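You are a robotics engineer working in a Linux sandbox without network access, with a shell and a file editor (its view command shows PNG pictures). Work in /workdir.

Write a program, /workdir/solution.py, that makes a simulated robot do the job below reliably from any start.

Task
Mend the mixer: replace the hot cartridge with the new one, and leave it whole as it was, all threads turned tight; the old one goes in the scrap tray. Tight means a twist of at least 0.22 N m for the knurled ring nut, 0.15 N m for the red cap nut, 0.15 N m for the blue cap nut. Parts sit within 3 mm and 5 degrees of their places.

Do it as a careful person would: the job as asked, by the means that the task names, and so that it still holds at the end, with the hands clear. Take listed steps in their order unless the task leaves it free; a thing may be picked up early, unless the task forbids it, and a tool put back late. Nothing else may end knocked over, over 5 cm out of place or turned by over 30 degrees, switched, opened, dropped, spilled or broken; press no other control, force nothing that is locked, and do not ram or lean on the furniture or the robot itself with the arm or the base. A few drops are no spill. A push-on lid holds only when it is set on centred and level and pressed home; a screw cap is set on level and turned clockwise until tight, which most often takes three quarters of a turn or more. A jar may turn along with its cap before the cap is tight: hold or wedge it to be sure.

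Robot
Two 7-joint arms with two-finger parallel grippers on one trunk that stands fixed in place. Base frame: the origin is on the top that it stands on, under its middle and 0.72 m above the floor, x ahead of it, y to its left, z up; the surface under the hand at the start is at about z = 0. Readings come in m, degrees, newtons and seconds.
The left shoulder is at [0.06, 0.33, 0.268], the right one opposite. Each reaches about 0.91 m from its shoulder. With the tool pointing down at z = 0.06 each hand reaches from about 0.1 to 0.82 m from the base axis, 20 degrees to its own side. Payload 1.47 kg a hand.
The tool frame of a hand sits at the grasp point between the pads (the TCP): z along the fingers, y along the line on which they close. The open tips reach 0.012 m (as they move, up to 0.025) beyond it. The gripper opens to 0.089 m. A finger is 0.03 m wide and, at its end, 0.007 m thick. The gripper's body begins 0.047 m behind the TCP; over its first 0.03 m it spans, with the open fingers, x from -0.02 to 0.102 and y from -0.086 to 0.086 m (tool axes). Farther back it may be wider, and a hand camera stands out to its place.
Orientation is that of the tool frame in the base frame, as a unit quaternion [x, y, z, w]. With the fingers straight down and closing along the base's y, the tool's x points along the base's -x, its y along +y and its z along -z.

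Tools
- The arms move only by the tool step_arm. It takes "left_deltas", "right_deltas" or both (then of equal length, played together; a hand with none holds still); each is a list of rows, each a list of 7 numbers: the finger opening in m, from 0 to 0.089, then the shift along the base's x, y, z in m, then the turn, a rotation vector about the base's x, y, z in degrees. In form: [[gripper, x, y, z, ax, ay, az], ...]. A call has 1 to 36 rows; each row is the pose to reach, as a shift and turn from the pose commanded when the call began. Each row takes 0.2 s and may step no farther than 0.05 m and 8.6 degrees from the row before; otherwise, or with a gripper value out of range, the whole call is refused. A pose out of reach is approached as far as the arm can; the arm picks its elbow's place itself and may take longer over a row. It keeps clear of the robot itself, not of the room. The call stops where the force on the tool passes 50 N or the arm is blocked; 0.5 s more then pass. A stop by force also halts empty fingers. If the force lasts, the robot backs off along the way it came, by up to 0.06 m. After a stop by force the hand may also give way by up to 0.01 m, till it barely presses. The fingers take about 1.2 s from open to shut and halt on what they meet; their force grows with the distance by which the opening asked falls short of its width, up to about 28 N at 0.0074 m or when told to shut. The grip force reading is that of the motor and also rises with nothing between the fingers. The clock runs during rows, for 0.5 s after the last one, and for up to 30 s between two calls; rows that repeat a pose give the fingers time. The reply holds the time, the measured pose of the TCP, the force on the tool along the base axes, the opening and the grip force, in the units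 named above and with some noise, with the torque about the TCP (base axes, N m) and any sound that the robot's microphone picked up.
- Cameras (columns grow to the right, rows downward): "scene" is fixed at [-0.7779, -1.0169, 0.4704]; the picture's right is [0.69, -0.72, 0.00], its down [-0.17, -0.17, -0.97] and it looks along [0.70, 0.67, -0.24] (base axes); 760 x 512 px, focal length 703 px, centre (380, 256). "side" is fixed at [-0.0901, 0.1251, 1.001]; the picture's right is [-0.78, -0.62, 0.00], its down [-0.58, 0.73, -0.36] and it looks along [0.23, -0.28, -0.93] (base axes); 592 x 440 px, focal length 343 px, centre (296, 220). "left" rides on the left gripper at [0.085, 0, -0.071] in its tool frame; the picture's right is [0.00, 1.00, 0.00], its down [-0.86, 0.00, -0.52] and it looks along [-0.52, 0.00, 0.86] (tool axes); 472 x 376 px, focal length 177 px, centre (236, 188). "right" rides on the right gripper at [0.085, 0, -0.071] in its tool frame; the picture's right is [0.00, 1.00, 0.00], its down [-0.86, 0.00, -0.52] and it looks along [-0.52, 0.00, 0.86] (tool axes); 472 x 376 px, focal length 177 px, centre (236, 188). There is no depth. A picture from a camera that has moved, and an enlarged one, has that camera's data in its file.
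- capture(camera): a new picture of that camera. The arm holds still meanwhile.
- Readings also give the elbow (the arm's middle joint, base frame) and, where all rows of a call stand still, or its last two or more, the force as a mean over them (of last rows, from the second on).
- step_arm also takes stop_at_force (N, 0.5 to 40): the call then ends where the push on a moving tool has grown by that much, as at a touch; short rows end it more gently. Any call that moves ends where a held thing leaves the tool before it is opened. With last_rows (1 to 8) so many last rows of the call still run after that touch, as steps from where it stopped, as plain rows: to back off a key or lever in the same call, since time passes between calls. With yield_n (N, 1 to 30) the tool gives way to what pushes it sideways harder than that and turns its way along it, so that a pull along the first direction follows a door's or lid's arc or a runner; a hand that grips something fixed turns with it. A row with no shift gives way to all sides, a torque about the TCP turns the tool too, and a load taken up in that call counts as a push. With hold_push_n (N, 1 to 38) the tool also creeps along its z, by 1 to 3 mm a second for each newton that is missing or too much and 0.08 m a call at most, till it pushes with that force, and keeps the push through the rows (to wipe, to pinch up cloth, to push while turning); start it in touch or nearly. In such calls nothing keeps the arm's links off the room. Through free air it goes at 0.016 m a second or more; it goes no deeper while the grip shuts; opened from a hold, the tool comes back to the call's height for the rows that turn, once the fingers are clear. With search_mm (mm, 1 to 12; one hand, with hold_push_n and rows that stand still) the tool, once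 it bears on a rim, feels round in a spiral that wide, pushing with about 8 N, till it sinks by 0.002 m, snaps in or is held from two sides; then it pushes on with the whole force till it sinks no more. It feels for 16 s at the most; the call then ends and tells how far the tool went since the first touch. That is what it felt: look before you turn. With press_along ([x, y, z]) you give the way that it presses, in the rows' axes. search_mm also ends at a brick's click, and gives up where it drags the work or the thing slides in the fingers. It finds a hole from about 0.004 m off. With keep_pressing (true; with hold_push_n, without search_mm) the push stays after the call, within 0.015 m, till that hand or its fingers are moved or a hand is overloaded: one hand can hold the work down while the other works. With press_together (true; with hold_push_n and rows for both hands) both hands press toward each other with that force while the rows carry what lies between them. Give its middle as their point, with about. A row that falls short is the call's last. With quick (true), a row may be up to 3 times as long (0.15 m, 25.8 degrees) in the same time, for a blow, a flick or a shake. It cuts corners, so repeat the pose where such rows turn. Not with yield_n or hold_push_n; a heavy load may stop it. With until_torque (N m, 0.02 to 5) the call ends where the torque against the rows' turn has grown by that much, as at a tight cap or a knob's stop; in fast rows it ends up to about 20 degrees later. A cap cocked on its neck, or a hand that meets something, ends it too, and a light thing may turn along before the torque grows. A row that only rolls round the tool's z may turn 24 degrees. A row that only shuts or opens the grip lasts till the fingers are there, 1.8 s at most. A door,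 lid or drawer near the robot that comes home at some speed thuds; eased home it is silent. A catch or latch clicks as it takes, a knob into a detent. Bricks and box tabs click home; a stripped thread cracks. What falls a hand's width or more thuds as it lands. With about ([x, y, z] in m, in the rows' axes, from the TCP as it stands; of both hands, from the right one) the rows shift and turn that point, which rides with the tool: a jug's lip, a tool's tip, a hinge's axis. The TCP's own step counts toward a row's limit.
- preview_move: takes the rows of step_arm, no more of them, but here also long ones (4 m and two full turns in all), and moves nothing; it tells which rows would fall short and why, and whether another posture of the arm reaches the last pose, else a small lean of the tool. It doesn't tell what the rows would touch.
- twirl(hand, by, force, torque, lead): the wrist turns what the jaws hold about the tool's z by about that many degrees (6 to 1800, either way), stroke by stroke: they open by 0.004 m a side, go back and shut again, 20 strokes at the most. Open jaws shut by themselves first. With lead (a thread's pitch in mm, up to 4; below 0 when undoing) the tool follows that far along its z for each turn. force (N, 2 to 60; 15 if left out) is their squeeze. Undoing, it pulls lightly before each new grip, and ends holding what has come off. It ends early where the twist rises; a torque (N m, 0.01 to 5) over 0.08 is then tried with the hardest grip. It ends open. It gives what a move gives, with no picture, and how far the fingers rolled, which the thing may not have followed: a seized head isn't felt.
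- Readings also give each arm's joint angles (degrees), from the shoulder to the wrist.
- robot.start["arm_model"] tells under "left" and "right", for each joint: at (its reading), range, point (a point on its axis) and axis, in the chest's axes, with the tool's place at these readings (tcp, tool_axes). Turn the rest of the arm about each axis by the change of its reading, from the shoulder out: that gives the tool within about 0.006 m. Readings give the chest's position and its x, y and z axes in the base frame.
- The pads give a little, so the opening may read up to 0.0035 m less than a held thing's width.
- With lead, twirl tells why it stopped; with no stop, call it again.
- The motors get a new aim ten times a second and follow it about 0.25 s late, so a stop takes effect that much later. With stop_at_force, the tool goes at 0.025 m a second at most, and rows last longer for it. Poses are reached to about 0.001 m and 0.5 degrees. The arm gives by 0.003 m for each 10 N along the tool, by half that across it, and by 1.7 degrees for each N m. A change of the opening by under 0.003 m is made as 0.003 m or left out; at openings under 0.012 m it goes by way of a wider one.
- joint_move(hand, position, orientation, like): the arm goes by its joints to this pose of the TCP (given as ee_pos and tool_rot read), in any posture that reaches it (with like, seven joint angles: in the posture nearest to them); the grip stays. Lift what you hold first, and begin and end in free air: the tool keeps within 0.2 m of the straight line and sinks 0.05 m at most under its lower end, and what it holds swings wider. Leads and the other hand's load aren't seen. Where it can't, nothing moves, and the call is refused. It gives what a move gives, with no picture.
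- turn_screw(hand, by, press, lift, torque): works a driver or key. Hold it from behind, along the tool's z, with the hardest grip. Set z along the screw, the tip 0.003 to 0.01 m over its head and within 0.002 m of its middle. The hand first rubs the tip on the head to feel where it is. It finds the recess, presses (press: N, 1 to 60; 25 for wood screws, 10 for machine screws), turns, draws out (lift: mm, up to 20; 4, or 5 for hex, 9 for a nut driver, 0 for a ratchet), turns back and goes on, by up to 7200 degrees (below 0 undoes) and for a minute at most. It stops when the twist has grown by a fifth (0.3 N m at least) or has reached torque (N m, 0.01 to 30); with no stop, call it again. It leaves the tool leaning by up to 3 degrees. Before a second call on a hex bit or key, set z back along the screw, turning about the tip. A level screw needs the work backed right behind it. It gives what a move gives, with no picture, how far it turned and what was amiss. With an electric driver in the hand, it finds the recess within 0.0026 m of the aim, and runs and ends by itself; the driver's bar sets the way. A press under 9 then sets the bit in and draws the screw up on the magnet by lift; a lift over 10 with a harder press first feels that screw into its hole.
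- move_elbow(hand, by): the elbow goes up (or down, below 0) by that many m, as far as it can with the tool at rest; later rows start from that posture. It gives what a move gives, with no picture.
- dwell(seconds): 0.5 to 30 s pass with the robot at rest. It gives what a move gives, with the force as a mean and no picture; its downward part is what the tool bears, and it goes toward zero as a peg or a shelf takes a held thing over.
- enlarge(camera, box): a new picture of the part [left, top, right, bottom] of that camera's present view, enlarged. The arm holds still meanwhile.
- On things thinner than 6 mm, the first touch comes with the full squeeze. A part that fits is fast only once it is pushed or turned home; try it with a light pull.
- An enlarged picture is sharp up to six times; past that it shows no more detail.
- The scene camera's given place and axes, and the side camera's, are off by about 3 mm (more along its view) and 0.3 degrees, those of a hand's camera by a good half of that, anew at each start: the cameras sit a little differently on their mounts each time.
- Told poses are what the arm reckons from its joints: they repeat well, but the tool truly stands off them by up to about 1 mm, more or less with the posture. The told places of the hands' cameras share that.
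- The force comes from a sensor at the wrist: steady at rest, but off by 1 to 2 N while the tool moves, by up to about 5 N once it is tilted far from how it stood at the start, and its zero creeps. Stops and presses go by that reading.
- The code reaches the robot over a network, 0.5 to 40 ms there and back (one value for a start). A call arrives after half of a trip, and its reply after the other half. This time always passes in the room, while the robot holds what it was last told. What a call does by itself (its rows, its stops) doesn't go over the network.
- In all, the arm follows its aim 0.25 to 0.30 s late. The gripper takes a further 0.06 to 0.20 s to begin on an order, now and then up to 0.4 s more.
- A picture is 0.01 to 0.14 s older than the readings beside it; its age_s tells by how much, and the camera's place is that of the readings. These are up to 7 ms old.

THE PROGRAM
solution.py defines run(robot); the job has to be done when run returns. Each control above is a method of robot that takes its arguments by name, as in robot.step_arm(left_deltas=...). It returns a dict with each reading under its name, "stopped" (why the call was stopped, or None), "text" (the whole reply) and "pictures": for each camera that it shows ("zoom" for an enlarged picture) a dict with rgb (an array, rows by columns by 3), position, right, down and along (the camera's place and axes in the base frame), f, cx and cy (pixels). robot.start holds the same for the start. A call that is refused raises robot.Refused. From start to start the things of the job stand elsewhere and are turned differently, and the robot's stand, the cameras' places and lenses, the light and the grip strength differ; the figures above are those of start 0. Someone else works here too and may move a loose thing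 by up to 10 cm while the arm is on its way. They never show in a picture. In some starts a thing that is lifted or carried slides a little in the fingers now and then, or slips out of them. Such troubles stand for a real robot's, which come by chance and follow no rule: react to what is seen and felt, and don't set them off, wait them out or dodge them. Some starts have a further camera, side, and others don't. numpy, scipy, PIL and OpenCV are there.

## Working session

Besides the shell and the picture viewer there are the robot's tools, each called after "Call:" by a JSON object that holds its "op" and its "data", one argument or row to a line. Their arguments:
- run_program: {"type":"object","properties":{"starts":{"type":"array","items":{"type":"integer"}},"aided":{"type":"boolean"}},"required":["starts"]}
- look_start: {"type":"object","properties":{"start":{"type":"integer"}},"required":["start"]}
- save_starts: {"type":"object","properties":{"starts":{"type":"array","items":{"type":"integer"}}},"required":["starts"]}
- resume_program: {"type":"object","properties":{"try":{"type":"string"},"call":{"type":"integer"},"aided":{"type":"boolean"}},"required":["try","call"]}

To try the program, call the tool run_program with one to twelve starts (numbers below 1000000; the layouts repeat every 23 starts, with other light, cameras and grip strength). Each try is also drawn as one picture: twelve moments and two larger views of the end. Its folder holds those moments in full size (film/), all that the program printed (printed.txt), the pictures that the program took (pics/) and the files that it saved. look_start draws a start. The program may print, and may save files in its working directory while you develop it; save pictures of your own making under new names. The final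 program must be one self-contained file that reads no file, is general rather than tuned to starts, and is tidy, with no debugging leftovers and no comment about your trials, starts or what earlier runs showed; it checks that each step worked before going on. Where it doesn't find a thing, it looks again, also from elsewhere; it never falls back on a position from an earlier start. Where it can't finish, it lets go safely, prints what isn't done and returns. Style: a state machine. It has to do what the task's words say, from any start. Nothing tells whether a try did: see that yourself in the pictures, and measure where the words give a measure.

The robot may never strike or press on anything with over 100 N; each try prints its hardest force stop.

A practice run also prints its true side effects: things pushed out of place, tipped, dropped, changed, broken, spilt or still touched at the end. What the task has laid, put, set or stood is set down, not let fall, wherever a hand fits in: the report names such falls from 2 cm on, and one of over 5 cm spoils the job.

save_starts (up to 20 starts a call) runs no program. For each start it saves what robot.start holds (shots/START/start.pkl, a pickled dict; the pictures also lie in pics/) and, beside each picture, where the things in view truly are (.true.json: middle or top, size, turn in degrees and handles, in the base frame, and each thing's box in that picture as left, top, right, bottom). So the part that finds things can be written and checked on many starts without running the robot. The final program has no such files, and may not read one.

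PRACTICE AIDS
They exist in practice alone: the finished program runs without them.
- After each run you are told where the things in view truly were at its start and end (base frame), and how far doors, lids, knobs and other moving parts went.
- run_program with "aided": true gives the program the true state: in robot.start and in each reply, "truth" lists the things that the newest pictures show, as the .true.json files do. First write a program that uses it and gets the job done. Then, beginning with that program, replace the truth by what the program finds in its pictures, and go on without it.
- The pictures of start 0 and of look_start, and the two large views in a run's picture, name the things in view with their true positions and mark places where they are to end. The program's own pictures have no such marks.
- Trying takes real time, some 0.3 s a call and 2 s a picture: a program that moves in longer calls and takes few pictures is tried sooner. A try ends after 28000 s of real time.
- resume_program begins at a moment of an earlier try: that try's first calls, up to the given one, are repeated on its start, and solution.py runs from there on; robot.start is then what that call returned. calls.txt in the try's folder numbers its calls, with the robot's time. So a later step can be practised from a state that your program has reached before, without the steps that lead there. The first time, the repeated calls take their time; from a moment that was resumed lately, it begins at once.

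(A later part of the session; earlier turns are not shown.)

```bash
cd /workdir && cat src/c_arm.py && cat src/d_parts.py
```

```text
# ------------------------------------------------------------------------------ the arms' moves

WIDE_OPEN = 0.089
MAX_ROWS = 36
ROW_TURN = 8.4
FINGER_ROOM, PALM_ROOM, LINK_ROOM, BODY_ROOM = .001, .005, .02, .021
TRAVEL_ROOM, AMPLE_SLACK = .018, .012
JOINT_PLAY = 1.0
TUCKED = vec(-45, 0, 125, 0, 100)       # joints 2 to 6, with the hand drawn in and up
MOST_PUSH, SIDE_GIVE = 36.0, .00025     # N; m for each N


class Setback(Exception):
    """A step has not gone as it should."""


class Declined(Setback):
    """The robot has refused a call."""


class Slipped(Setback):
    """What the hand held has left it."""


@dataclass(frozen=True)
class Load:
    part: "Part"
    pose: Pose      # of the part, in the tool's frame
    width: float    # where the fingers hold it


class Rig:
    """The robot, its newest readings, and the solids that stand in its way, by name."""

    def __init__(self, robot):
        self.robot, self.reading = robot, robot.start
        self.solids = {"table": [Block([(vec(0, 0, 0), UP)])], "robot's feet": FEET}
        self.arms = {hand: Arm(self, hand) for hand in SIDE}
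        self.dice = np.random.default_rng(0)

    def call(self, control, **arguments):
        try:
            return getattr(self.robot, control)(**arguments)
        except self.robot.Refused as refusal:
            raise Declined(f"{control} was refused: {refusal}") from refusal

    def move(self, control, **arguments):
        self.reading = self.call(control, **arguments)
        return self.reading["stopped"]


class Arm:
    def __init__(self, rig, hand):
        self.rig, self.hand = rig, hand
        self.grip = WIDE_OPEN
        self.load = None
        self.stowed = False
        self.aim = self.pose    # the pose last commanded, from which rows count

    def read(self, name):
        return np.array(self.rig.reading[f"{self.hand}_{name}"], float)

    @property
    def pose(self):
        return Pose(self.read("ee_pos"), Rotation.from_quat(self.read("tool_rot")).as_matrix())

    @property
    def posture(self):
        return self.read("joint angles")

    @property
    def opening(self):
        return float(np.clip(self.read("opening"), 0, WIDE_OPEN))

    @property
    def force(self):
        return self.read("ft_force")

    @property
    def other(self):
        return self.rig.arms["left" if self.hand == "right" else "right"]

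    def twist(self, about):
        """The torque on the tool about the upright line through a point."""
        return self.read("moment")[2] + np.cross(self.pose.at - about, self.force)[2]

    def balls(self):
        frames = link_frames(self.hand, self.posture)
        tool = np.vstack([finger_balls(self.opening), palm_balls(self.opening)])
        return np.vstack([arm_balls(self.hand, frames, LINK_BALLS)[0], placed(tool, *frames[-1])[0][::3]])

    # Planning

    def obstacles(self, ignore, room):
        """The things on the bench and the robot's body. The other arm counts where room is asked for."""
        things = [solid for name, solids in self.rig.solids.items() if name not in ignore for solid in solids]
        return things, POLE + [column("left"), column("right"), Balls(self.other.balls()[:None if room else 2])]

    def hand_slack(self, at, axes, opening, ignore=(), room=0.0):
        """How much more room than it needs the hand has in each pose: below 0 it is too near."""
        things, body = self.obstacles(ignore, room)
        tips = finger_balls(opening)
        if self.load and room:
            tips = np.vstack([tips, self.load.part.balls(self.load.pose)])
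        fingers, palm = placed(tips, at, axes), placed(palm_balls(opening), at, axes)
        return np.min([gap(fingers, things) - max(FINGER_ROOM, room), gap(palm, things) - max(PALM_ROOM, room),
                       gap(np.hstack([fingers[:, ::3], palm]), body) - BODY_ROOM - room / 2], axis=0)

    def link_slack(self, postures, opening, ignore=(), room=0.0):
        """The same for the links of the arm in each posture."""
        things, body = self.obstacles(ignore, room)
        frames = link_frames(self.hand, postures)
        links, own = arm_balls(self.hand, frames, (2, 3, 4, 5)), arm_balls(self.hand, frames, (0, 1))
        outer = np.hstack([placed(palm_balls(opening), *frames[-1]), links[:, -8:]])
        folded = length(outer[:, :, None, :3] - own[:, None, :, :3]) - outer[:, :, None, 3] - own[:, None, :, 3]
        return np.min([gap(links, things) - LINK_ROOM, gap(links, body) - BODY_ROOM - room / 2,
                       folded.min(axis=(1, 2)) - BODY_ROOM], axis=0)

    def slack(self, postures, opening, room=0.0):
        return np.minimum(self.hand_slack(*link_frames(self.hand, postures)[-1], opening, room=room),
                          self.link_slack(postures, opening, room=room))

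    def slack_along(self, ways, opening, ignore=(), room=0.0):
        """The least slack on each of several ways (lists of poses), and the posture at each one's start.

        Joints need some play too, a degree of which counts as a millimetre.
        """
        slack, postures = np.ones(len(ways)), np.zeros((len(ways), 7))
        for check_links in (False, True):
            for step in reversed(range(len(ways[0]))):
                left = np.flatnonzero(slack >= 0)
                poses = [ways[k][step] for k in left]
                if not poses:
                    break
                if check_links:
                    postures[left], reached = solve_postures(self.hand, poses)
                    play = np.minimum(postures[left] - JOINT_LOW, JOINT_HIGH - postures[left]).min(axis=1)
                    found = np.minimum(np.where(reached, (play - JOINT_PLAY) / 1000, -1),
                                       self.link_slack(postures[left], opening, ignore, room))
                else:
                    found = self.hand_slack(*stacked(poses), opening, ignore, room)
                slack[left] = np.minimum(slack[left], found)
        return slack, postures

    def easiest(self, ways, opening, costs=0.0, roomy=False):
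        """The number of the way that has ample room and is quickest to get to, or None.

        With roomy, a way has to start where there is room to travel.
        """
        slack, postures = self.slack_along(ways, opening)
        if roomy and slack.max() >= 0:
            slack[slack >= 0] = np.minimum(slack[slack >= 0], self.slack(postures[slack >= 0], opening, TRAVEL_ROOM))
        effort = length(postures - self.posture) / 30000 + costs
        merit = np.where(slack >= 0, np.minimum(slack, AMPLE_SLACK) - effort, -np.inf)
        return int(np.argmax(merit)) if slack.max() >= 0 else None

    def route(self, goal):
        """Postures that lead to the goal, clear of everything. A load is kept as low as it can be."""
        ends = link_frames(self.hand, np.array([self.posture, goal]))[-1][0]
        for headroom in (.025, .08, 1) if self.load else (1,):
            way = self.route_under(ends[:, 2].max() + headroom, goal)
            if way:
                return way
        raise Setback(f"the {self.hand} arm finds no clear way")

    def route_under(self, ceiling, goal):
        start, dice = self.posture, self.rig.dice
        least = min(0, *self.slack(np.array([start, goal]), self.opening, room=TRAVEL_ROOM)) - .002

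        def low(postures):
            return link_frames(self.hand, postures)[-1][0][:, 2] < ceiling

        def clear(a, b):
            steps = np.linspace(a, b, int(np.abs(a - b).max() / 2.5) + 2)
            return low(steps).all() and self.slack(steps, self.opening, room=TRAVEL_ROOM).min() >= least

        if clear(start, goal):
            return [goal]
        from_start, from_goal = [], []
        for spread, tuck in ((6, 0), (10, 0), (14, 0), (6, .5), (3, 1), (20, 0), (30, .3), (45, 0)):
            vias = start + (goal - start) * dice.uniform(0, 1, (1500, 1))
            vias[:, 1:6] += (TUCKED - vias[:, 1:6]) * tuck
            vias = np.clip(vias + dice.normal(0, spread, vias.shape), JOINT_LOW, JOINT_HIGH)
            vias = vias[low(vias)][:200]
            vias = vias[self.slack(vias, self.opening, room=1.5 * TRAVEL_ROOM) >= 0] if len(vias) else []
            for via in sorted(vias, key=lambda v: length(v - start) + length(v - goal))[:15]:
                out, back = clear(start, via), clear(via, goal)
                if out and back:
                    return [via, goal]
                for other in (from_goal if out else from_start if back else [])[-4:]:
                    if clear(via, other):
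                        return [via, other, goal] if out else [other, via, goal]
                if out or back:
                    (from_start if out else from_goal).append(via)
        return None

    def legs(self, start, end):
        """The way between two postures, cut into legs along which the tool goes nearly straight."""
        track = link_frames(self.hand, np.linspace(start, end, 13))[-1][0]
        bow = length(track - np.linspace(track[0], track[-1], 13)).max()
        sag = min(track[0, 2], track[-1, 2]) - track[:, 2].min()
        if bow < .12 and sag < .025 and np.abs(end - start).max() < 150:
            return [end]
        middle = (start + end) / 2
        return self.legs(start, middle) + self.legs(middle, end)

    # Moving

    def move(self, control, **arguments):
        stopped = self.rig.move(control, **arguments)
        if self.load and ("left the tool" in (stopped or "") or not self.holds(self.load.width)):
            self.aim = self.pose
            raise Slipped(f"the {self.load.part.name} slipped from the fingers")
        return stopped

    def holds(self, width):
        return width - min(.0045, width / 2) < self.opening < width + .003

    def take_posture(self, goal):
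        """Goes through free air to a posture, or at least to the pose that the tool has in it."""
        for _ in range(6):
            way = []
            for via in self.route(goal):
                way += self.legs(way[-1] if way else self.posture, via)
            while way:
                posture = way.pop(0)
                if not self.swing(posture):
                    if np.abs(posture - self.posture).max() > 40:
                        way[:0] = [(self.posture + posture) / 2, posture]
                        continue
                    self.trace(posture)
                if way and np.abs(posture - self.posture).max() > 20:
                    break
            else:
                return
        raise Setback(f"the {self.hand} arm does not get through")

    def swing(self, posture):
        """Moves the joints straight to a posture. Near its own body the robot declines to."""
        pose = tool_pose(self.hand, posture)
        try:
            stopped = self.move("joint_move", hand=self.hand, position=pose.at.tolist(), like=posture.tolist(),
                                orientation=Rotation.from_matrix(pose.axes).as_quat().tolist())
        except Declined:
            return False
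        self.aim = self.pose if stopped else pose
        if stopped:
            raise Setback(stopped)
        return True

    def trace(self, posture):
        """Takes the tool along the way that it would go if the joints went straight to a posture."""
        poses = [self.aim]
        for step in np.linspace(self.posture, posture, 4)[1:]:
            poses += self.line(poses[-1], tool_pose(self.hand, step), .035)
        stopped = self.play([(pose, self.grip) for pose in poses[1:]])
        if stopped:
            raise Setback(stopped)

    def travel(self, pose):
        """Goes through free air to a pose."""
        postures, reached = solve_postures(self.hand, [pose])
        if not reached[0]:
            raise Setback(f"the {self.hand} arm does not reach there")
        self.take_posture(postures[0])

    def rows(self, steps, about=None):
        """The rows of step_arm for steps of (pose, opening)."""
        start = self.aim
        point = start.local(start.at if about is None else about)
        return [vec(opening, pose.world(point) - start.world(point), turn_between(start.axes, pose.axes)).tolist()
                for pose, opening in steps]

    def play(self, steps, about=None, **options):
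        """Runs through the steps in one call. Tells why it stopped, or None."""
        options[f"{self.hand}_deltas"] = self.rows(steps, about)
        if about is not None:
            options["about"] = (about - self.aim.at).tolist()
        track = [self.aim] + [pose for pose, _ in steps]
        stopped = self.move("step_arm", **options)
        self.aim, self.grip = steps[-1]
        if stopped and "row's line" in stopped:
            track = [a.toward(b, share) for a, b in zip(track, track[1:]) for share in np.linspace(0, 1, 11)]
            self.aim = min(track, key=self.pose.apart)
        elif stopped or "hold_push_n" in options or self.pose.apart(self.aim) > .012 and length(self.force) < 5:
            self.aim = self.pose
        return stopped

    def line(self, start, end, stride):
        count = max(length(end.at - start.at) / stride, length(turn_between(start.axes, end.axes)) / ROW_TURN)
        count = max(1, int(np.ceil(count)))
        return [start.toward(end, (k + 1) / count) for k in range(count)]

    def glide(self, pose, stride=.025, **options):
        """Goes straight to a pose, stride a row. Tells why it stopped, or None."""
        poses = self.line(self.aim, pose, stride)
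        for first in range(0, len(poses), MAX_ROWS):
            stopped = self.play([(p, self.grip) for p in poses[first:first + MAX_ROWS]], **options)
            if stopped:
                return stopped
        return None

    def go(self, pose, stride=.025):
        """Goes straight to a pose, with nothing expected in the way."""
        if self.glide(pose, stride) or self.pose.apart(pose) > .004:
            raise Setback(f"the {self.hand} hand did not get where it was sent")

    def feel_toward(self, pose, force=4):
        """Creeps toward a pose until the hand bears on something. Tells how far short of it that is."""
        stops = []
        while len(stops) < 6 and self.glide(pose, .004, stop_at_force=force):
            stops.append(self.pose.at)
            if len(stops) > 1 and length(stops[-1] - stops[-2]) < .001:
                break
        return length(pose.at - self.pose.at)

    def work(self, step, done):
        """Works something tight along step by step, giving way to what pushes the hand aside.

        Goes on until done(gain of the last step, push) or the greatest push. Tells whether it is done.
        """
        way, rest, finished = unit(step), self.force, False
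        for _ in range(24):
            before = self.pose.at
            force = self.force - rest
            self.play([(self.aim.moved(step + (force - way * (force @ way)) * SIDE_GIVE), self.grip)] * 3)
            push = (rest - self.force) @ way
            finished = done((self.pose.at - before) @ way, push)
            if finished or push > MOST_PUSH:
                break
        self.play([(self.pose, self.grip)] * 2)
        return finished

        self.grip = opening
        self.move("step_arm", **{f"{self.hand}_deltas": [[opening, 0, 0, 0, 0, 0, 0]]})

    def let_go(self, opening):
        self.load = None
        self.set_grip(opening)


# ------------------------------------------------------------------------ the mixer and its parts


class Place(enum.Enum):
    SCREWED = "screwed on the valve"
    ON_VALVE = "on the valve"
    IN_HAND = "in the hand"
    ON_BENCH = "on the bench"
    IN_TRAY = "in the scrap tray"
    LOST = "lost from sight"


@dataclass(frozen=True)
class Reach:
    """How a hand gets at a part on a valve: leaning by tilt, from any side between two yaws."""
    tilt: float
    low: float
    high: float

    @property
    def middle(self):
        return (self.low + self.high) / 2


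@dataclass(frozen=True)
class Pick:
    """How a hand takes a part from the bench."""
    grip: Pose              # of the tool, in the part's frame
    back: np.ndarray        # the way back from it
    use: "Use"


class Use(enum.IntEnum):
    """What a grip is good for, the best first."""
    FIT = enum.auto()       # putting the part on the valve
    STAND = enum.auto()     # standing it on its foot
    SHIFT = enum.auto()     # laying it where it is easier to get at


@dataclass(eq=False)
class Part:
    """A round part. Its own frame lies in the middle of its foot, with z along its axis."""
    name: str
    radius: float
    height: float
    seat: float             # the height of its foot when it is in place on the valve
    hold: float             # how far above its foot the fingers end when they hold it
    width: float            # its width there
    tight: float = 0.0      # the twist that its thread needs, in N m
    rod: float = 0.0        # how far a rod stands out from its axis, along its x
    over: float = 0.0       # the height that its foot must pass to come off the valve
    leeway: float = .008    # stopped higher than this over its seat, it has caught on an edge
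    place: Place = Place.ON_VALVE
    pose: Pose = None       # where it was last seen or put
    home: Pose = None       # where it sits in the whole mixer
    reach: Reach = None
    undone: float = 0.0     # how far it has been turned to come off its thread

    @property
    def loose(self):
        """Its pose when it lies on the valve without being screwed down."""
        return self.home.raised(THREAD_LENGTH if self.tight else 0)

    @property
    def lifted(self):
        """Its pose when it hangs just clear of the valve."""
        return self.home.raised(self.over + TRAVEL_ROOM - self.seat)

    @property
    def gape(self):
        """The opening with which the fingers pass round it."""
        return 2 * self.radius + .014

    @property
    def ease(self):
        """The opening with which they just clear it where they hold it."""
        return self.width + .009

    def grip(self, yaw, tilt):
        """The tool's pose in the part's frame."""
        return grip_pose(UP * (self.hold + FINGER_WIDTH / 2 * np.sin(np.radians(tilt))), yaw, tilt, self.width)

    @property
    def steady(self):
        """How far it may lean when it is let go, and still settle on its foot."""
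        return 30.0 if self.height < 2 * self.radius else 0.0

    def turning_grip(self, up, next_up, share, roll):
        """A grip for turning it from one side up to another: the hand lies between the two, by
        share, and the finger tips reach as deep as the bench lets them both before and after."""
        across = unit(np.cross(up, next_up))
        back = turn(across * np.degrees(np.arccos(up @ next_up)) * share) @ up
        axes = np.column_stack([np.cross(back, across), across, -back]) @ turn(UP * roll)
        floors = [self.hold if side[2] > .99 else TIP_ROOM + min(0, side[2] * self.height)
                  - self.radius * length(side[:2]) for side in (up, next_up)]
        levels = floors + FINGER_WIDTH / 2 * np.abs(np.array([up, next_up]) @ axes[:, 0])
        levels[1] += 2 * self.radius * max(0, -back @ next_up)
        tips = np.linalg.solve([up, next_up, across], vec(levels, 0))
        return Pose(tips + back * tip_reach(self.width), axes)

    def balls(self, pose):
        inset = min(self.radius, self.height / 2)
        count = int(np.ceil((self.height - 2 * inset) / self.radius)) + 1
        balls = [(0, 0, z, self.radius + .002) for z in np.linspace(inset, self.height - inset, count)]
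        balls += [(x, 0, self.height / 2, .005) for x in np.arange(self.rod, self.radius, -.008)]
        balls = np.array(balls)
        return np.column_stack([pose.world(balls[:, :3]), balls[:, 3]])

    def solids(self, pose):
        body = self.height if self.width == 2 * self.radius else CARTRIDGE_BODY
        solids = [Cylinder(pose.at, pose.world(UP * body), self.radius),
                  Cylinder(pose.at, pose.world(UP * self.height), self.width / 2)]
        if self.rod:
            solids.append(Cylinder(*pose.world(np.array([[0, 0, .009], [self.rod, 0, .009]])), .0035))
        return solids


def standing(foot, yaw=0.0):
    return Pose(foot, turn(UP * yaw))


def laid(part, floor, side, yaw, lean):
    """A part that leans over a point on a floor, with its top toward yaw and one side of it up."""
    axes = turn(UP * yaw) @ turn(vec(0, lean, 0)) @ turn(UP * (180 - bearing(side)))
    foot = floor - heading(yaw) * part.height / 2 * np.sin(np.radians(lean))
    return Pose(foot + UP * part.radius * np.sin(np.radians(lean)), axes)


def make_parts():
    return (Part("red cap nut", .012, .016, .098, .002, .024, over=STEM_TOP, tight=.15, leeway=.003, place=Place.SCREWED),
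            Part("lever", .014, .018, .080, .003, .028, over=STEM_TOP, rod=.058),
            Part("shroud", .023, .036, .044, .011, .046, over=STEM_TOP),
            Part("ring nut", .019, .026, .045, .004, .038, over=STEM_TOP, tight=.22, place=Place.SCREWED),
            Part("old cartridge", .01, .078, .030, .0485, .008, over=NECK_TOP),
            Part("new cartridge", .01, .078, .030, .0485, .008, over=NECK_TOP, leeway=.0255, place=Place.ON_BENCH))


THREAD_LENGTH, CARTRIDGE_BODY, TIP_ROOM = .004, .037, .0025
VALVE_SPACING = .15
CAP_TOP, STEM_TOP, NECK_TOP, FLANGE_TOP, PLATE_TOP = .114, .108, .059, .044, .008


def mixer_solids(mixer):
    """The fixed bulk of the mixer. Its frame lies under the hot valve, with -y toward the cold one."""
    middle, cold = -VALVE_SPACING / 2, mixer.world(vec(0, -VALVE_SPACING, 0))
    spout = mixer.world(np.array([[0, 0, .028], [.13, 0, .028], [.168, -.04, .028], [.168, -.1, .028],
                                  [.14, -.128, .028], [.088, -.128, .028]]) + vec(0, middle, 0))
    return [box(mixer.world(vec(0, middle, 0)), (.134, .274, 2 * PLATE_TOP), bearing(mixer.axes[:, 0])),
            post(mixer.at, .024, FLANGE_TOP), post(cold, .024, .08), post(cold, .0145, CAP_TOP),
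            Cylinder(cold + UP * .089, cold + mixer.axes @ vec(-.058, 0, .089), .004),
            Cylinder(mixer.at + UP * .028, cold + UP * .028, .012),
            Cylinder(spout[0], spout[0] + mixer.axes[:, 0] * .055, .015),
            *(Cylinder(a, b, .011) for a, b in zip(spout, spout[1:]))]


def neck_solid(mixer):
    return post(mixer.at, .015, NECK_TOP)


TRAY_SIZE, TRAY_FLOOR = vec(.10, .13, .03), .004


def tray_solids(tray):
    """The tray's floor and walls. Its frame lies under its middle, with y along its length."""
    yaw, (wide, long, high) = bearing(tray.axes[:, 0]), TRAY_SIZE
    return [box(tray.at, (wide, long, 2 * TRAY_FLOOR), yaw),
            *(box(tray.world(vec(side * wide / 2, 0, 0)), (.008, long, 2 * high), yaw) for side in (-1, 1)),
            *(box(tray.world(vec(0, side * long / 2, 0)), (wide, .008, 2 * high), yaw) for side in (-1, 1))]


def bench_limits(mixer):
    """Bounds that keep the arms over the bench and off the walls round it."""
    middle = mixer.world(vec(0, -VALVE_SPACING / 2, 0))
    return [Block([(middle + mixer.axes @ edge, -(mixer.axes @ edge))])
            for edge in (vec(.545, 0, 0), vec(0, .71, 0), vec(0, -.8, 0))]


LEAFLET_WIDTH, LEAFLET_DEPTH, LEAFLET_HEIGHT = .42, .193, .265


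def leaflet_solid(foot, spare=.008):
    """The leaflet's stand. The frame lies in the middle of its lower edge, with x toward its back."""
    side, top = LEAFLET_WIDTH / 2 + spare, LEAFLET_HEIGHT + spare
    faces = [(vec(-spare, 0, 0), vec(-LEAFLET_HEIGHT, 0, .18)), (vec(LEAFLET_DEPTH + spare, 0, 0), vec(1, 0, 0)),
             (vec(0, side, 0), vec(0, 1, 0)), (vec(0, -side, 0), vec(0, -1, 0)), (UP * top, UP)]
    return Block([(foot.world(point), foot.axes @ normal) for point, normal in faces])
```

```bash
cd /workdir && sed -n 1,300p src/g_mender.py
```

```text
# ---------------------------------------------------------------------------- the state machine

SAFE_HEIGHT = .40
UNSEEN = [Block([(UP * .3, UP), (vec(.15, 0, 0), vec(-1, 0, 0))]),
          *(Block([(edge, -edge)]) for edge in (vec(.61, 0, 0), vec(0, .56, 0), vec(0, -.65, 0)))]
BEHIND, ASIDE = vec(-160, 25, 0, 70, 0, 85), vec(-20, -30, 0, 110, 0, 100)     # joints 1 to 6 of an idle arm
HOVER = .05
ELBOW_ROOM = .04        # kept free round a part that is set aside
MOST_TURNS, MOST_SETBACKS = 7, 8


class State(enum.Enum):
    SURVEY = enum.auto()
    NEXT_JOB = enum.auto()
    UNSCREW = enum.auto()
    LIFT_OFF = enum.auto()
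    SET_DOWN = enum.auto()
    SCRAP = enum.auto()
    PICK_UP = enum.auto()
    FIT = enum.auto()
    TIGHTEN = enum.auto()
    ALIGN = enum.auto()
    SEARCH = enum.auto()
    RECOVER = enum.auto()
    WITHDRAW = enum.auto()
    DONE = enum.auto()


class Goal(enum.Enum):
    READY = "stand ready"
    ASIDE = "take off"
    SCRAPPED = "scrap"
    FITTED = "fit"
    ALIGNED = "straighten"


def ready_pose(arm):
    """High over the bench, with a view of the half on the arm's side."""
    return Pose(vec(.25, -.25 * SIDE[arm.hand], SAFE_HEIGHT), attitude(0))


class Mender:
    """Works through a list of jobs. Each state is the method of that name and tells the next state."""

    def __init__(self, robot):
        self.rig = Rig(robot)
        self.eyes = Eyes(self.rig)
        self.parts = cap, lever, shroud, ring_nut, old, new = make_parts()
        self.jobs = [(Goal.READY, new), *((Goal.ASIDE, part) for part in (cap, lever, shroud, ring_nut)),
                     (Goal.SCRAPPED, old), *((Goal.FITTED, part) for part in (new, ring_nut, shroud, lever)),
                     (Goal.ALIGNED, lever), (Goal.FITTED, cap), (Goal.ALIGNED, lever)]
        self.worker = self.arm = self.rig.arms["right"]    # the arm for the valves, and the one now at work
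        self.mixer = self.tray = self.work_zone = None
        self.setbacks = 0

    def run(self):
        state = State.SURVEY
        while state is not State.DONE:
            try:
                state = getattr(self, state.name.lower())()
            except Setback as setback:
                print(f"{state.name}: {setback}")
                self.setbacks += 1
                state = State.DONE if state is State.WITHDRAW else State.RECOVER
        for goal, part in self.jobs:
            print(f"Not done: {goal.value} the {part.name}, which is {part.place.value}.")
        if not self.jobs:
            print("The mixer is mended.")

    @property
    def goal(self):
        return self.jobs[0][0]

    @property
    def part(self):
        return self.jobs[0][1]

    def note(self, part, place, pose=None):
        """Keeps track of where a part is, and of the room that it takes up there."""
        part.place, part.pose = place, pose or part.pose
        self.rig.solids[part.name] = [] if place in (Place.IN_HAND, Place.LOST) else part.solids(part.pose)

    def place_mixer(self, mixer):
        self.mixer = mixer
        self.rig.solids.update(mixer=mixer_solids(mixer), neck=[neck_solid(mixer)], walls=bench_limits(mixer))
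        for part in self.parts:
            part.home = mixer.carrying(standing(UP * part.seat, 180 if part.rod else 0))
        for part in self.parts[:-1]:
            self.note(part, part.place, part.home)

    def job_done(self):
        self.jobs.pop(0)
        self.setbacks = 0
        return State.NEXT_JOB

    # States

    def survey(self):
        for arm in self.rig.arms.values():
            arm.go(Pose(vec(arm.aim.at[:2], SAFE_HEIGHT), arm.aim.axes))
        self.rig.solids["unseen"] = UNSEEN
        for arm in self.rig.arms.values():
            arm.travel(ready_pose(arm))
        mixer, self.tray, leaflet, clutter = self.eyes.survey()
        del self.rig.solids["unseen"]
        self.rig.solids.update(tray=tray_solids(self.tray), leaflet=[leaflet_solid(leaflet)], clutter=clutter)
        self.place_mixer(mixer)
        middle = mixer.world(vec(0, -VALVE_SPACING / 2, 0))
        self.worker = max(self.rig.arms.values(), key=lambda arm: length(shoulder(arm.hand) - middle))
        self.engage(self.worker)
        self.go_and_view(middle + UP * CAP_TOP, .25)
        self.place_mixer(self.eyes.mixer(self.worker, mixer))
        new = self.parts[-1]
        sighting = self.eyes.spot(new)
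        self.note(new, Place.ON_BENCH if sighting else Place.LOST, sighting or standing(vec(.25, middle[1], 0)))
        for part in self.parts:
            part.reach = self.plan_reach(part)
        self.work_zone = self.plan_work_zone()
        return State.NEXT_JOB

    def next_job(self):
        if not self.jobs:
            return State.WITHDRAW
        goal, part = self.jobs[0]
        if part.place is Place.LOST:
            return State.SEARCH
        if part.place is Place.ON_BENCH:
            settled = goal is Goal.ASIDE or goal is Goal.READY and self.stands_ready(part)
            return self.job_done() if settled else State.PICK_UP
        if part.place is Place.IN_HAND:
            return State.SCRAP if goal is Goal.SCRAPPED else State.SET_DOWN
        if part.place is Place.IN_TRAY:
            return self.job_done()
        if goal is Goal.ALIGNED:
            return State.ALIGN
        if goal is Goal.FITTED and part.tight and part.place is Place.ON_VALVE:
            return State.TIGHTEN
        return State.UNSCREW if part.place is Place.SCREWED else State.LIFT_OFF

    def unscrew(self):
        part, reach = self.part, self.part.reach
        self.come_to_valve(part)
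        if not part.undone:
            self.feel_axis(part)
        if part.undone > 360 * MOST_TURNS:
            raise Setback(f"the {part.name} does not come off its thread")
        for _ in range(int(np.ceil((150 if part.undone else 900) / (reach.high - reach.low)))):
            self.regrip(part, reach.low)
            self.turn(part, reach.high)
            part.undone += reach.high - reach.low
        return State.LIFT_OFF

    def lift_off(self):
        part, arm = self.part, self.worker
        self.come_to_valve(part)
        self.regrip(part, part.reach.middle, part.loose)
        start = arm.aim
        if part.place is Place.SCREWED and arm.glide(start.raised(.006), .002, stop_at_force=6):
            arm.let_go(part.ease)
            return State.UNSCREW
        arm.load = Load(part, start.inverse().carrying(part.loose), part.width)
        self.note(part, Place.IN_HAND)
        if not arm.work(UP * .005, lambda gain, push: gain > .002 and push < 3):
            arm.let_go(part.ease)
            self.note(part, Place.ON_VALVE)
            raise Setback(f"the {part.name} sits fast")
        arm.go(start.moved(part.lifted.at - part.loose.at), .008)
        return State.NEXT_JOB

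    def set_down(self):
        self.park()
        self.look_at(self.part)
        return State.NEXT_JOB

    def scrap(self):
        part, arm = self.part, self.arm
        self.go_and_view(self.tray.at, .3)
        self.tray = self.eyes.tray(arm, self.tray)
        self.rig.solids["tray"] = tray_solids(self.tray)
        side = arm.load.pose.inverse().axes[:, 0] * (1, 1, 0)
        beds = [laid(part, self.tray.world(UP * TRAY_FLOOR) - heading(yaw) * shift, side, yaw, lean)
                for lean in (75, 68, 60, 52, 45, 0) for yaw in range(0, 360, 15) for shift in (0, .007, .014)]
        beds = [bed for bed in beds if np.all(np.abs(self.tray.local(bed.at))[:2] < TRAY_SIZE[:2] / 2 - .016)]
        best = arm.easiest([self.way_down(arm, bed) for bed in beds], part.ease,
                           costs=np.array([bed.axes[2, 2] / 40 for bed in beds]))
        if best is None:
            return State.SET_DOWN
        self.put(beds[best])
        self.note(part, Place.IN_TRAY, beds[best])
        arm.go(arm.aim.raised(HOVER + TRAY_SIZE[2]))
        self.look_at(part)
        return State.NEXT_JOB

    def pick_up(self):
        part = self.part
        finisher = self.finisher()
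        for uses in ([Use.FIT, Use.STAND], [Use.SHIFT]):
            arm = next((arm for arm in (finisher, finisher.other) if self.plan_pick(part, arm, part.pose, uses)), None)
            if arm:
                break
        else:
            raise Setback(f"neither hand gets at the {part.name}")
        self.engage(arm)
        for _ in range(3):
            self.look_at(part)
            pick = self.plan_pick(part, arm, part.pose)
            if not pick:
                return State.NEXT_JOB
            arm.set_grip(part.gape)
            arm.travel(part.pose.carrying(pick.grip).moved(pick.back))
            believed = part.pose
            self.sight(part)
            if length(part.pose.at - believed.at) < .005:
                break
        pose = part.pose.carrying(pick.grip)
        arm.go(pose.moved(pick.back))
        if arm.feel_toward(pose, force=5) > .003:
            raise Setback(f"the fingers met something on their way to the {part.name}")
        arm.set_grip(0)
        if not arm.holds(part.width):
            raise Setback(f"the fingers did not close on the {part.name}")
        arm.load = Load(part, pick.grip.inverse(), part.width)
        self.note(part, Place.IN_HAND)
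        arm.go(pose.moved(pick.back), .01)
        return State.FIT if self.goal is Goal.FITTED and pick.use is Use.FIT else State.NEXT_JOB

    def fit(self):
        part, arm = self.part, self.worker
        grip = part.grip(part.reach.middle, part.reach.tilt)
        arm.load = Load(part, grip.inverse(), part.width)
        seated = part.loose.carrying(grip)
        arm.travel(part.lifted.carrying(grip))
        for _ in range(4):
            if arm.feel_toward(seated.raised(-.003)) < .003 + part.leeway:
                break
            arm.play([(arm.aim, 0)] * 2, hold_push_n=8, search_mm=4, press_along=(-UP).tolist())
            seated = Pose(vec(arm.pose.at[:2], seated.at[2]), seated.axes)
        else:
            arm.go(Pose(vec(arm.aim.at[:2], part.lifted.carrying(grip).at[2]), arm.aim.axes), .008)
            raise Setback(f"the {part.name} does not go onto its seat")
        if not part.tight:
            arm.work(UP * -.004, lambda gain, push: gain < .0008 and push > 6
                     and arm.pose.at[2] < seated.at[2] + .0015)
        arm.let_go(part.ease)
        self.note(part, Place.ON_VALVE, part.home)
        if part.tight:
            return State.TIGHTEN
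        self.back_off(part)
        return self.job_done()

    def tighten(self):
        part, arm = self.part, self.worker
        self.come_to_valve(part)
        turned = self.screw_home(part)
        self.note(part, Place.SCREWED)
        self.back_off(part)
        if turned < .5 * part.undone:
            part.undone = 1.0
            raise Setback(f"the {part.name} has jammed on its thread")
        part.undone = 0.0
        return self.job_done()

    def align(self):
        lever, cap = self.part, self.parts[0]
        for attempt in range(5):
            askew = wrap(self.eyes.rod_yaw(lever, self.worker) - bearing(lever.home.axes[:, 0]))
            if abs(askew) < (3.5 if cap.place is Place.SCREWED else 2):
                if attempt and cap.place is Place.SCREWED:
                    self.note(cap, Place.ON_VALVE)
                    self.jobs.append((Goal.FITTED, cap))
                return self.job_done()
            self.come_to_valve(lever)
            self.regrip(lever, lever.reach.middle)
            self.turn(lever, lever.reach.middle - np.clip(askew, -15, 15))
            self.worker.let_go(lever.ease)
            self.back_off(lever)
        raise Setback("the lever does not stay straight")

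    def search(self):
        part = self.part
        for arm in (self.arm, self.arm.other):
            self.engage(arm)
            for shift in [np.zeros(3)] + [heading(yaw) * .15 for yaw in (0, 90, 270, 180)]:
                try:
                    self.go_and_view(vec(part.pose.at[:2], 0) + shift, .35)
                except Setback:
                    continue
                sighting = self.eyes.spot(part, arm)
                if sighting:
                    self.note(part, self.place_of(sighting), sighting)
                    return State.NEXT_JOB
        self.setbacks = MOST_SETBACKS
        raise Setback(f"the {part.name} is nowhere to be seen")

    def recover(self):
        arm = self.arm
        if self.work_zone is None:
            return State.SURVEY if self.setbacks <= 2 else State.DONE
        if arm.load and not arm.holds(arm.load.width):
            part, last = arm.load.part, arm.pose.carrying(arm.load.pose)
```

```bash
cd /workdir && sed -n 300,600p src/g_mender.py
```

```text
            part, last = arm.load.part, arm.pose.carrying(arm.load.pose)
            on_stem = length((last.at - part.home.at)[:2]) < .006
            arm.let_go(part.gape)
            self.note(part, Place.ON_VALVE if on_stem else Place.LOST, part.home if on_stem else last)
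        elif not arm.load:
            arm.set_grip(max(arm.grip, self.part.gape))
        if self.setbacks > MOST_SETBACKS:
            return State.WITHDRAW
        self.rise(arm)
        return State.NEXT_JOB

    def withdraw(self):
        arm = self.arm
        if arm.load:
            self.park()
        self.rise(arm)
        arm.travel(ready_pose(arm))
        return State.DONE

    # Choosing arms, grips and places

    def engage(self, arm):
        """Sets an arm to work, with the other one out of its way."""
        self.arm, idle = arm, arm.other
        if not idle.stowed:
            idle.travel(ready_pose(idle))
            idle.take_posture(vec(ASIDE if idle is self.worker else BEHIND, np.clip(idle.posture[6], -120, 120)))
            idle.stowed = True
        if arm.stowed:
            arm.stowed = False
            arm.travel(ready_pose(arm))

    def finisher(self):
        """The arm that takes the part to where the job wants it."""
        if self.goal is not Goal.SCRAPPED:
            return self.worker
        return min(self.rig.arms.values(), key=lambda arm: length(shoulder(arm.hand) - self.tray.at))

    def place_of(self, pose):
        inside = np.all(np.abs(self.tray.local(pose.at))[:2] < TRAY_SIZE[:2] / 2)
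        return Place.IN_TRAY if inside and self.goal is Goal.SCRAPPED else Place.ON_BENCH

    def plan_reach(self, part):
        """The widest swing that the hand has round a part on a valve, at the least tilt that will do."""
        yaws = np.arange(0, 360, 5.0)
        wanted = 100 if part.tight else 30 if part.rod else 15
        self.rig.solids["rod"] = part.solids(part.home)[2:]
        reaches = []
        for tilt in (0, 6, 12, 18, 21, 24):
            ways = [[pose.carrying(part.grip(yaw, tilt)) for pose in (part.home, part.lifted)] for yaw in yaws]
            slack = np.min([self.worker.slack_along(ways, opening, ignore=[part.name for part in self.parts])[0]
                            for opening in (part.width, part.ease)], axis=0)
            blocked = np.flatnonzero(np.tile(slack < .0015, 2))
            widest = np.argmax(np.diff(blocked))
            low, high = 5.0 * (blocked[widest] + 1), 5.0 * (blocked[widest + 1] - 1)
            surplus = max(0, high - low - wanted) / 2
            if high >= low:
                reaches.append(Reach(tilt, low + surplus, high - surplus))
        del self.rig.solids["rod"]
        best = max(reaches, key=lambda reach: reach.high - reach.low - reach.tilt * .6, default=None)
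        if best is None or part.tight and best.high - best.low < 20:
            raise Setback(f"the hand has no room at the {part.name}")
        return best

    def grips(self, part, pose, use):
        """The grips on a part that are good for a use, each with its cost."""
        yaws, up = np.arange(0, 360, 10.0), pose.axes[2]
        if up[2] > .7:
            if use is Use.FIT:
                return [(part.grip(yaw, part.reach.tilt), 0) for yaw in ([part.reach.middle] if part.rod else yaws)]
            return [(part.grip(yaw, tilt), tilt / 10000) for yaw in yaws for tilt in (0, 20, 40) if use is Use.STAND]
        if use is Use.FIT or use is Use.STAND and up[2] < -.7:
            return []
        if up[2] < -.7:
            return [(part.turning_grip(up, heading(yaw), .5, roll), 0) for yaw in yaws for roll in (0, 180)]
        next_up = turn(unit(np.cross(UP, up)) * part.steady) @ UP
        shares = (.5, .4, .3, .2) if use is Use.STAND else (0, .2, -.2, -.35, -.45)
        return [(part.turning_grip(up, next_up, share, roll), rank / 500)
                for rank, share in enumerate(shares) for roll in (0, 180)]

    def plan_pick(self, part, arm, pose, uses=tuple(Use)):
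        """How an arm takes a part from the bench, with a grip for the best use that there is room for."""
        for use in uses:
            grips = self.grips(part, pose, use) if use is not Use.FIT or arm is self.worker else []
            picks = [(Pick(grip, back, use), cost) for grip, cost in grips
                     for back in (UP * HOVER, pose.carrying(grip).axes[:, 2] * -HOVER)]
            ways = [[pose.carrying(pick.grip).moved(pick.back * share) for share in (1, .5, 0)] for pick, _ in picks]
            best = arm.easiest(ways, part.gape, costs=np.array([cost for _, cost in picks])) if picks else None
            if best is not None:
                return picks[best][0]
        return None

    def plan_work_zone(self):
        """The room that the working hand sweeps at the valve."""
        poses = [pose.carrying(part.grip(yaw, part.reach.tilt)) for part in self.parts
                 for pose in (part.home, part.lifted) for yaw in np.linspace(part.reach.low, part.reach.high, 5)]
        frames = link_frames(self.worker.hand, solve_postures(self.worker.hand, poses)[0])
        hand = np.vstack([finger_balls(.05)[::4], palm_balls(.05)])
        balls = np.concatenate([placed(hand, *frames[-1]), arm_balls(self.worker.hand, frames, (4, 5))], axis=1)
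        return Balls(balls.reshape(-1, 4))

    def out_of_the_way(self, part, pose):
        return gap(part.balls(pose), [self.work_zone]) > TRAVEL_ROOM + .01

    def stands_ready(self, part):
        """Whether a part stands out of the way of the work, and where the working hand can take it."""
        return self.out_of_the_way(part, part.pose) and self.plan_pick(part, self.worker, part.pose, [Use.FIT])

    def way_down(self, arm, pose):
        """The poses of the tool that lower the held part to a pose."""
        tool = pose.carrying(arm.load.pose.inverse())
        return [tool.raised(HOVER), tool.raised(HOVER / 2), tool]

    def plan_spot(self, part):
        """A free place on the bench for the held part, from which it can be taken on: how to put it
        there, on its foot if the grip allows, and how it will then rest."""
        arm, finisher = self.arm, self.finisher()
        spots = self.eyes.bare_spots()
        balls = np.column_stack([spots + UP * .01, np.full(len(spots), ELBOW_ROOM + part.radius)])[:, None, :]
        things = [solid for name, solids in self.rig.solids.items() if name != "table" for solid in solids]
        spots = spots[gap(balls, things) > 0]
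        spots = spots[np.argsort(length(spots - self.mixer.at) + length(spots - vec(arm.aim.at[:2], 0)))]
        grip = arm.load.pose.inverse()
        side = grip.axes @ (vec(0, 0, -1) if abs(grip.axes[2, 2]) < .99 else vec(1, 0, 0))
        for lean in (0, part.steady, 90):
            use = Use.FIT if finisher is self.worker and lean < 45 else Use.STAND
            tool = laid(part, np.zeros(3), side, 0, lean).carrying(grip)
            if tool.axes[2, 2] > -.25 or placed(finger_balls(part.gape), *stacked([tool]))[0, :, 2].min() < .0045:
                continue
            for spot in spots[::2]:
                poses = [laid(part, spot, side, yaw, lean) for yaw in range(0, 360, 15)]
                poses = [pose for pose in poses if self.out_of_the_way(part, pose)]
                ways = [self.way_down(arm, pose) for pose in poses]
                best = arm.easiest(ways, part.gape, roomy=True) if ways else None
                if best is None:
                    continue
                rest = poses[best] if lean > 45 else standing(spot, bearing(poses[best].axes[:, 0]))
                if self.plan_pick(part, finisher, rest, [use]):
                    return poses[best], rest
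        raise Setback(f"there is no free place for the {part.name}")

    # Looking

    def go_and_view(self, point, distance):
        """Brings the hand's camera over a point, as nearly straight over it as there is room for."""
        angles = [(yaw, slant) for slant in (0, 25, 50) for yaw in range(0, 360, 20)]
        poses = [view_pose(point, yaw, slant, distance) for yaw, slant in angles]
        best = self.arm.easiest([[pose] for pose in poses], self.arm.opening, roomy=True,
                                costs=np.array([slant / 2000 for _, slant in angles]))
        if best is None:
            raise Setback("the camera does not get there")
        self.arm.travel(poses[best])

    def look_at(self, part):
        self.go_and_view(part.pose.world(UP * part.height / 2), .2)
        self.sight(part)

    def sight(self, part):
        """Makes sure, from where the hand is, just how a part stands."""
        sighting = self.eyes.locate(part, self.arm)
        self.note(part, self.place_of(sighting) if sighting else Place.LOST, sighting)
        if not sighting:
            raise Setback(f"the {part.name} is not where it was")

    # Handling

    def put(self, pose):
        """Lowers the held part to a pose until the bench bears it, and lets go."""
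        arm, part = self.arm, self.arm.load.part
        hover, _, down = self.way_down(arm, pose)
        arm.travel(hover)
        arm.go(down.raised(.02))
        if arm.feel_toward(down.raised(-.008)) > .008 + .02:
            raise Setback(f"something is in the way of the {part.name}")
        arm.let_go(part.gape)

    def park(self):
        part = self.arm.load.part
        pose, rest = self.plan_spot(part)
        self.put(pose)
        self.note(part, Place.ON_BENCH, rest)
        self.back_off(part)

    def back_off(self, part):
        """Takes the open fingers straight up, clear of a part."""
        top = self.over_valve(part) if part.place is not Place.ON_BENCH else self.arm.aim.at[2] + HOVER
        self.arm.go(Pose(vec(self.arm.aim.at[:2], top), self.arm.aim.axes))

    def over_valve(self, part):
        return part.lifted.carrying(part.grip(0, part.reach.tilt)).at[2]

    def rise(self, arm):
        """Takes a hand that is low among things straight up, as far as there is room for it."""
        for _ in range(8):
            here, above = ([[arm.aim.raised(height)]] for height in (0, .015))
            if arm.slack_along(here, arm.opening, room=TRAVEL_ROOM)[0][0] >= 0:
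                return
            if arm.slack_along(above, arm.opening, ignore=[part.name for part in self.parts])[0][0] < -.004:
                return
            arm.glide(above[0][0], .008)

    def come_to_valve(self, part):
        """Brings the open fingers down round a part on a valve, unless they are there."""
        self.engage(self.worker)
        arm, grip = self.worker, part.grip(part.reach.middle, part.reach.tilt)
        if length(part.home.local(arm.aim.world(UP * tip_reach(part.width))) - UP * part.hold) < .016:
            return
        arm.set_grip(part.ease + .004)
        arm.travel(part.lifted.carrying(grip))
        if arm.feel_toward(part.loose.carrying(grip), force=5) > .003:
            raise Setback(f"the fingers met something on their way to the {part.name}")

    def arc(self, part, yaw, pose):
        """The tool's poses on the way round a part on a valve, from where the hand is to a yaw."""
        now = bearing(part.home.axes.T @ self.worker.aim.axes[:, 1]) + 90
        now = part.reach.middle + wrap(now - part.reach.middle)
        count = max(1, int(np.ceil(abs(yaw - now) / (ROW_TURN - .4))))
        return [pose.carrying(part.grip(y, part.reach.tilt)) for y in np.linspace(now, yaw, count + 1)[1:]]

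    def go_round(self, part, yaw, pose, then=()):
        """Opens the fingers and takes them round a part on a valve, and then to further openings."""
        arm, opening = self.worker, max(self.worker.grip, part.ease)
        arc = self.arc(part, yaw, pose)
        steps = [(pose, opening) for pose in [arm.aim] + arc + arc[-1:]] + [(arc[-1], last) for last in then]
        if arm.play(steps, about=part.home.at + UP * part.hold):
            raise Setback(f"the hand met something at the {part.name}")

    def regrip(self, part, yaw, pose=None):
        """Takes hold of a part on a valve anew, from the side of yaw."""
        self.go_round(part, yaw, pose or part.home, then=[0])
        if not self.worker.holds(part.width):
            raise Setback(f"the fingers did not close on the {part.name}")

    def turn(self, part, yaw, **options):
        """Turns the part that the fingers hold on a valve. Tells why it stopped, or None."""
        arc = self.arc(part, yaw, part.home)
        return self.worker.play([(pose, 0) for pose in arc + arc[-1:]], about=part.home.at + UP * part.hold,
                                **options)

    def feel_axis(self, part):
        """Finds the valve's axis: from whatever side the fingers grip a nut, it lies midway between them."""
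        arm = self.worker
        for _ in range(2):
            normals, offsets = [], []
            for yaw in (part.reach.high, part.reach.low):
                self.regrip(part, yaw)
                normals.append(arm.pose.axes[:2, 1])
                offsets.append((arm.pose.world(UP * tip_reach(part.width)) - part.home.at) @ arm.pose.axes[:, 1])
            shift = vec(np.linalg.solve(normals, offsets), 0)
            for other in self.parts:
                if other is part or other.seat < part.seat and length(other.home.at[:2] - part.home.at[:2]) < .01:
                    other.home = other.home.moved(shift)

    def screw_home(self, part):
        """Turns a nut clockwise until it bears well over the twist it needs. Tells how far that was."""
        reach, turned, last = part.reach, 0.0, 0.0
        while turned < part.undone + 540:
            self.regrip(part, reach.high)
            turned += reach.high - reach.low
            if self.turn(part, reach.low, until_torque=part.tight):
                twist = self.wrench(part, part.tight * 1.5 + .03)
                if twist >= part.tight * 1.5 + .03 or min(twist, last) >= part.tight * 1.15:
                    self.worker.let_go(part.ease)
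                    return turned
                last = twist
        raise Setback(f"the {part.name} does not come tight")

    def wrench(self, part, enough):
        """Takes a new grip on a nut and turns it little by little. Tells the greatest twist it bore."""
        arm, most = self.worker, 0.0
        self.go_round(part, part.reach.high, part.home)
        rest = arm.twist(part.home.at)
        self.regrip(part, part.reach.high)
        for yaw in np.arange(part.reach.high - 3, part.reach.low, -3):
            self.turn(part, yaw)
            most = max(most, arm.twist(part.home.at) - rest)
            if most >= enough:
                break
        return most


def run(robot):
    Mender(robot).run()
```

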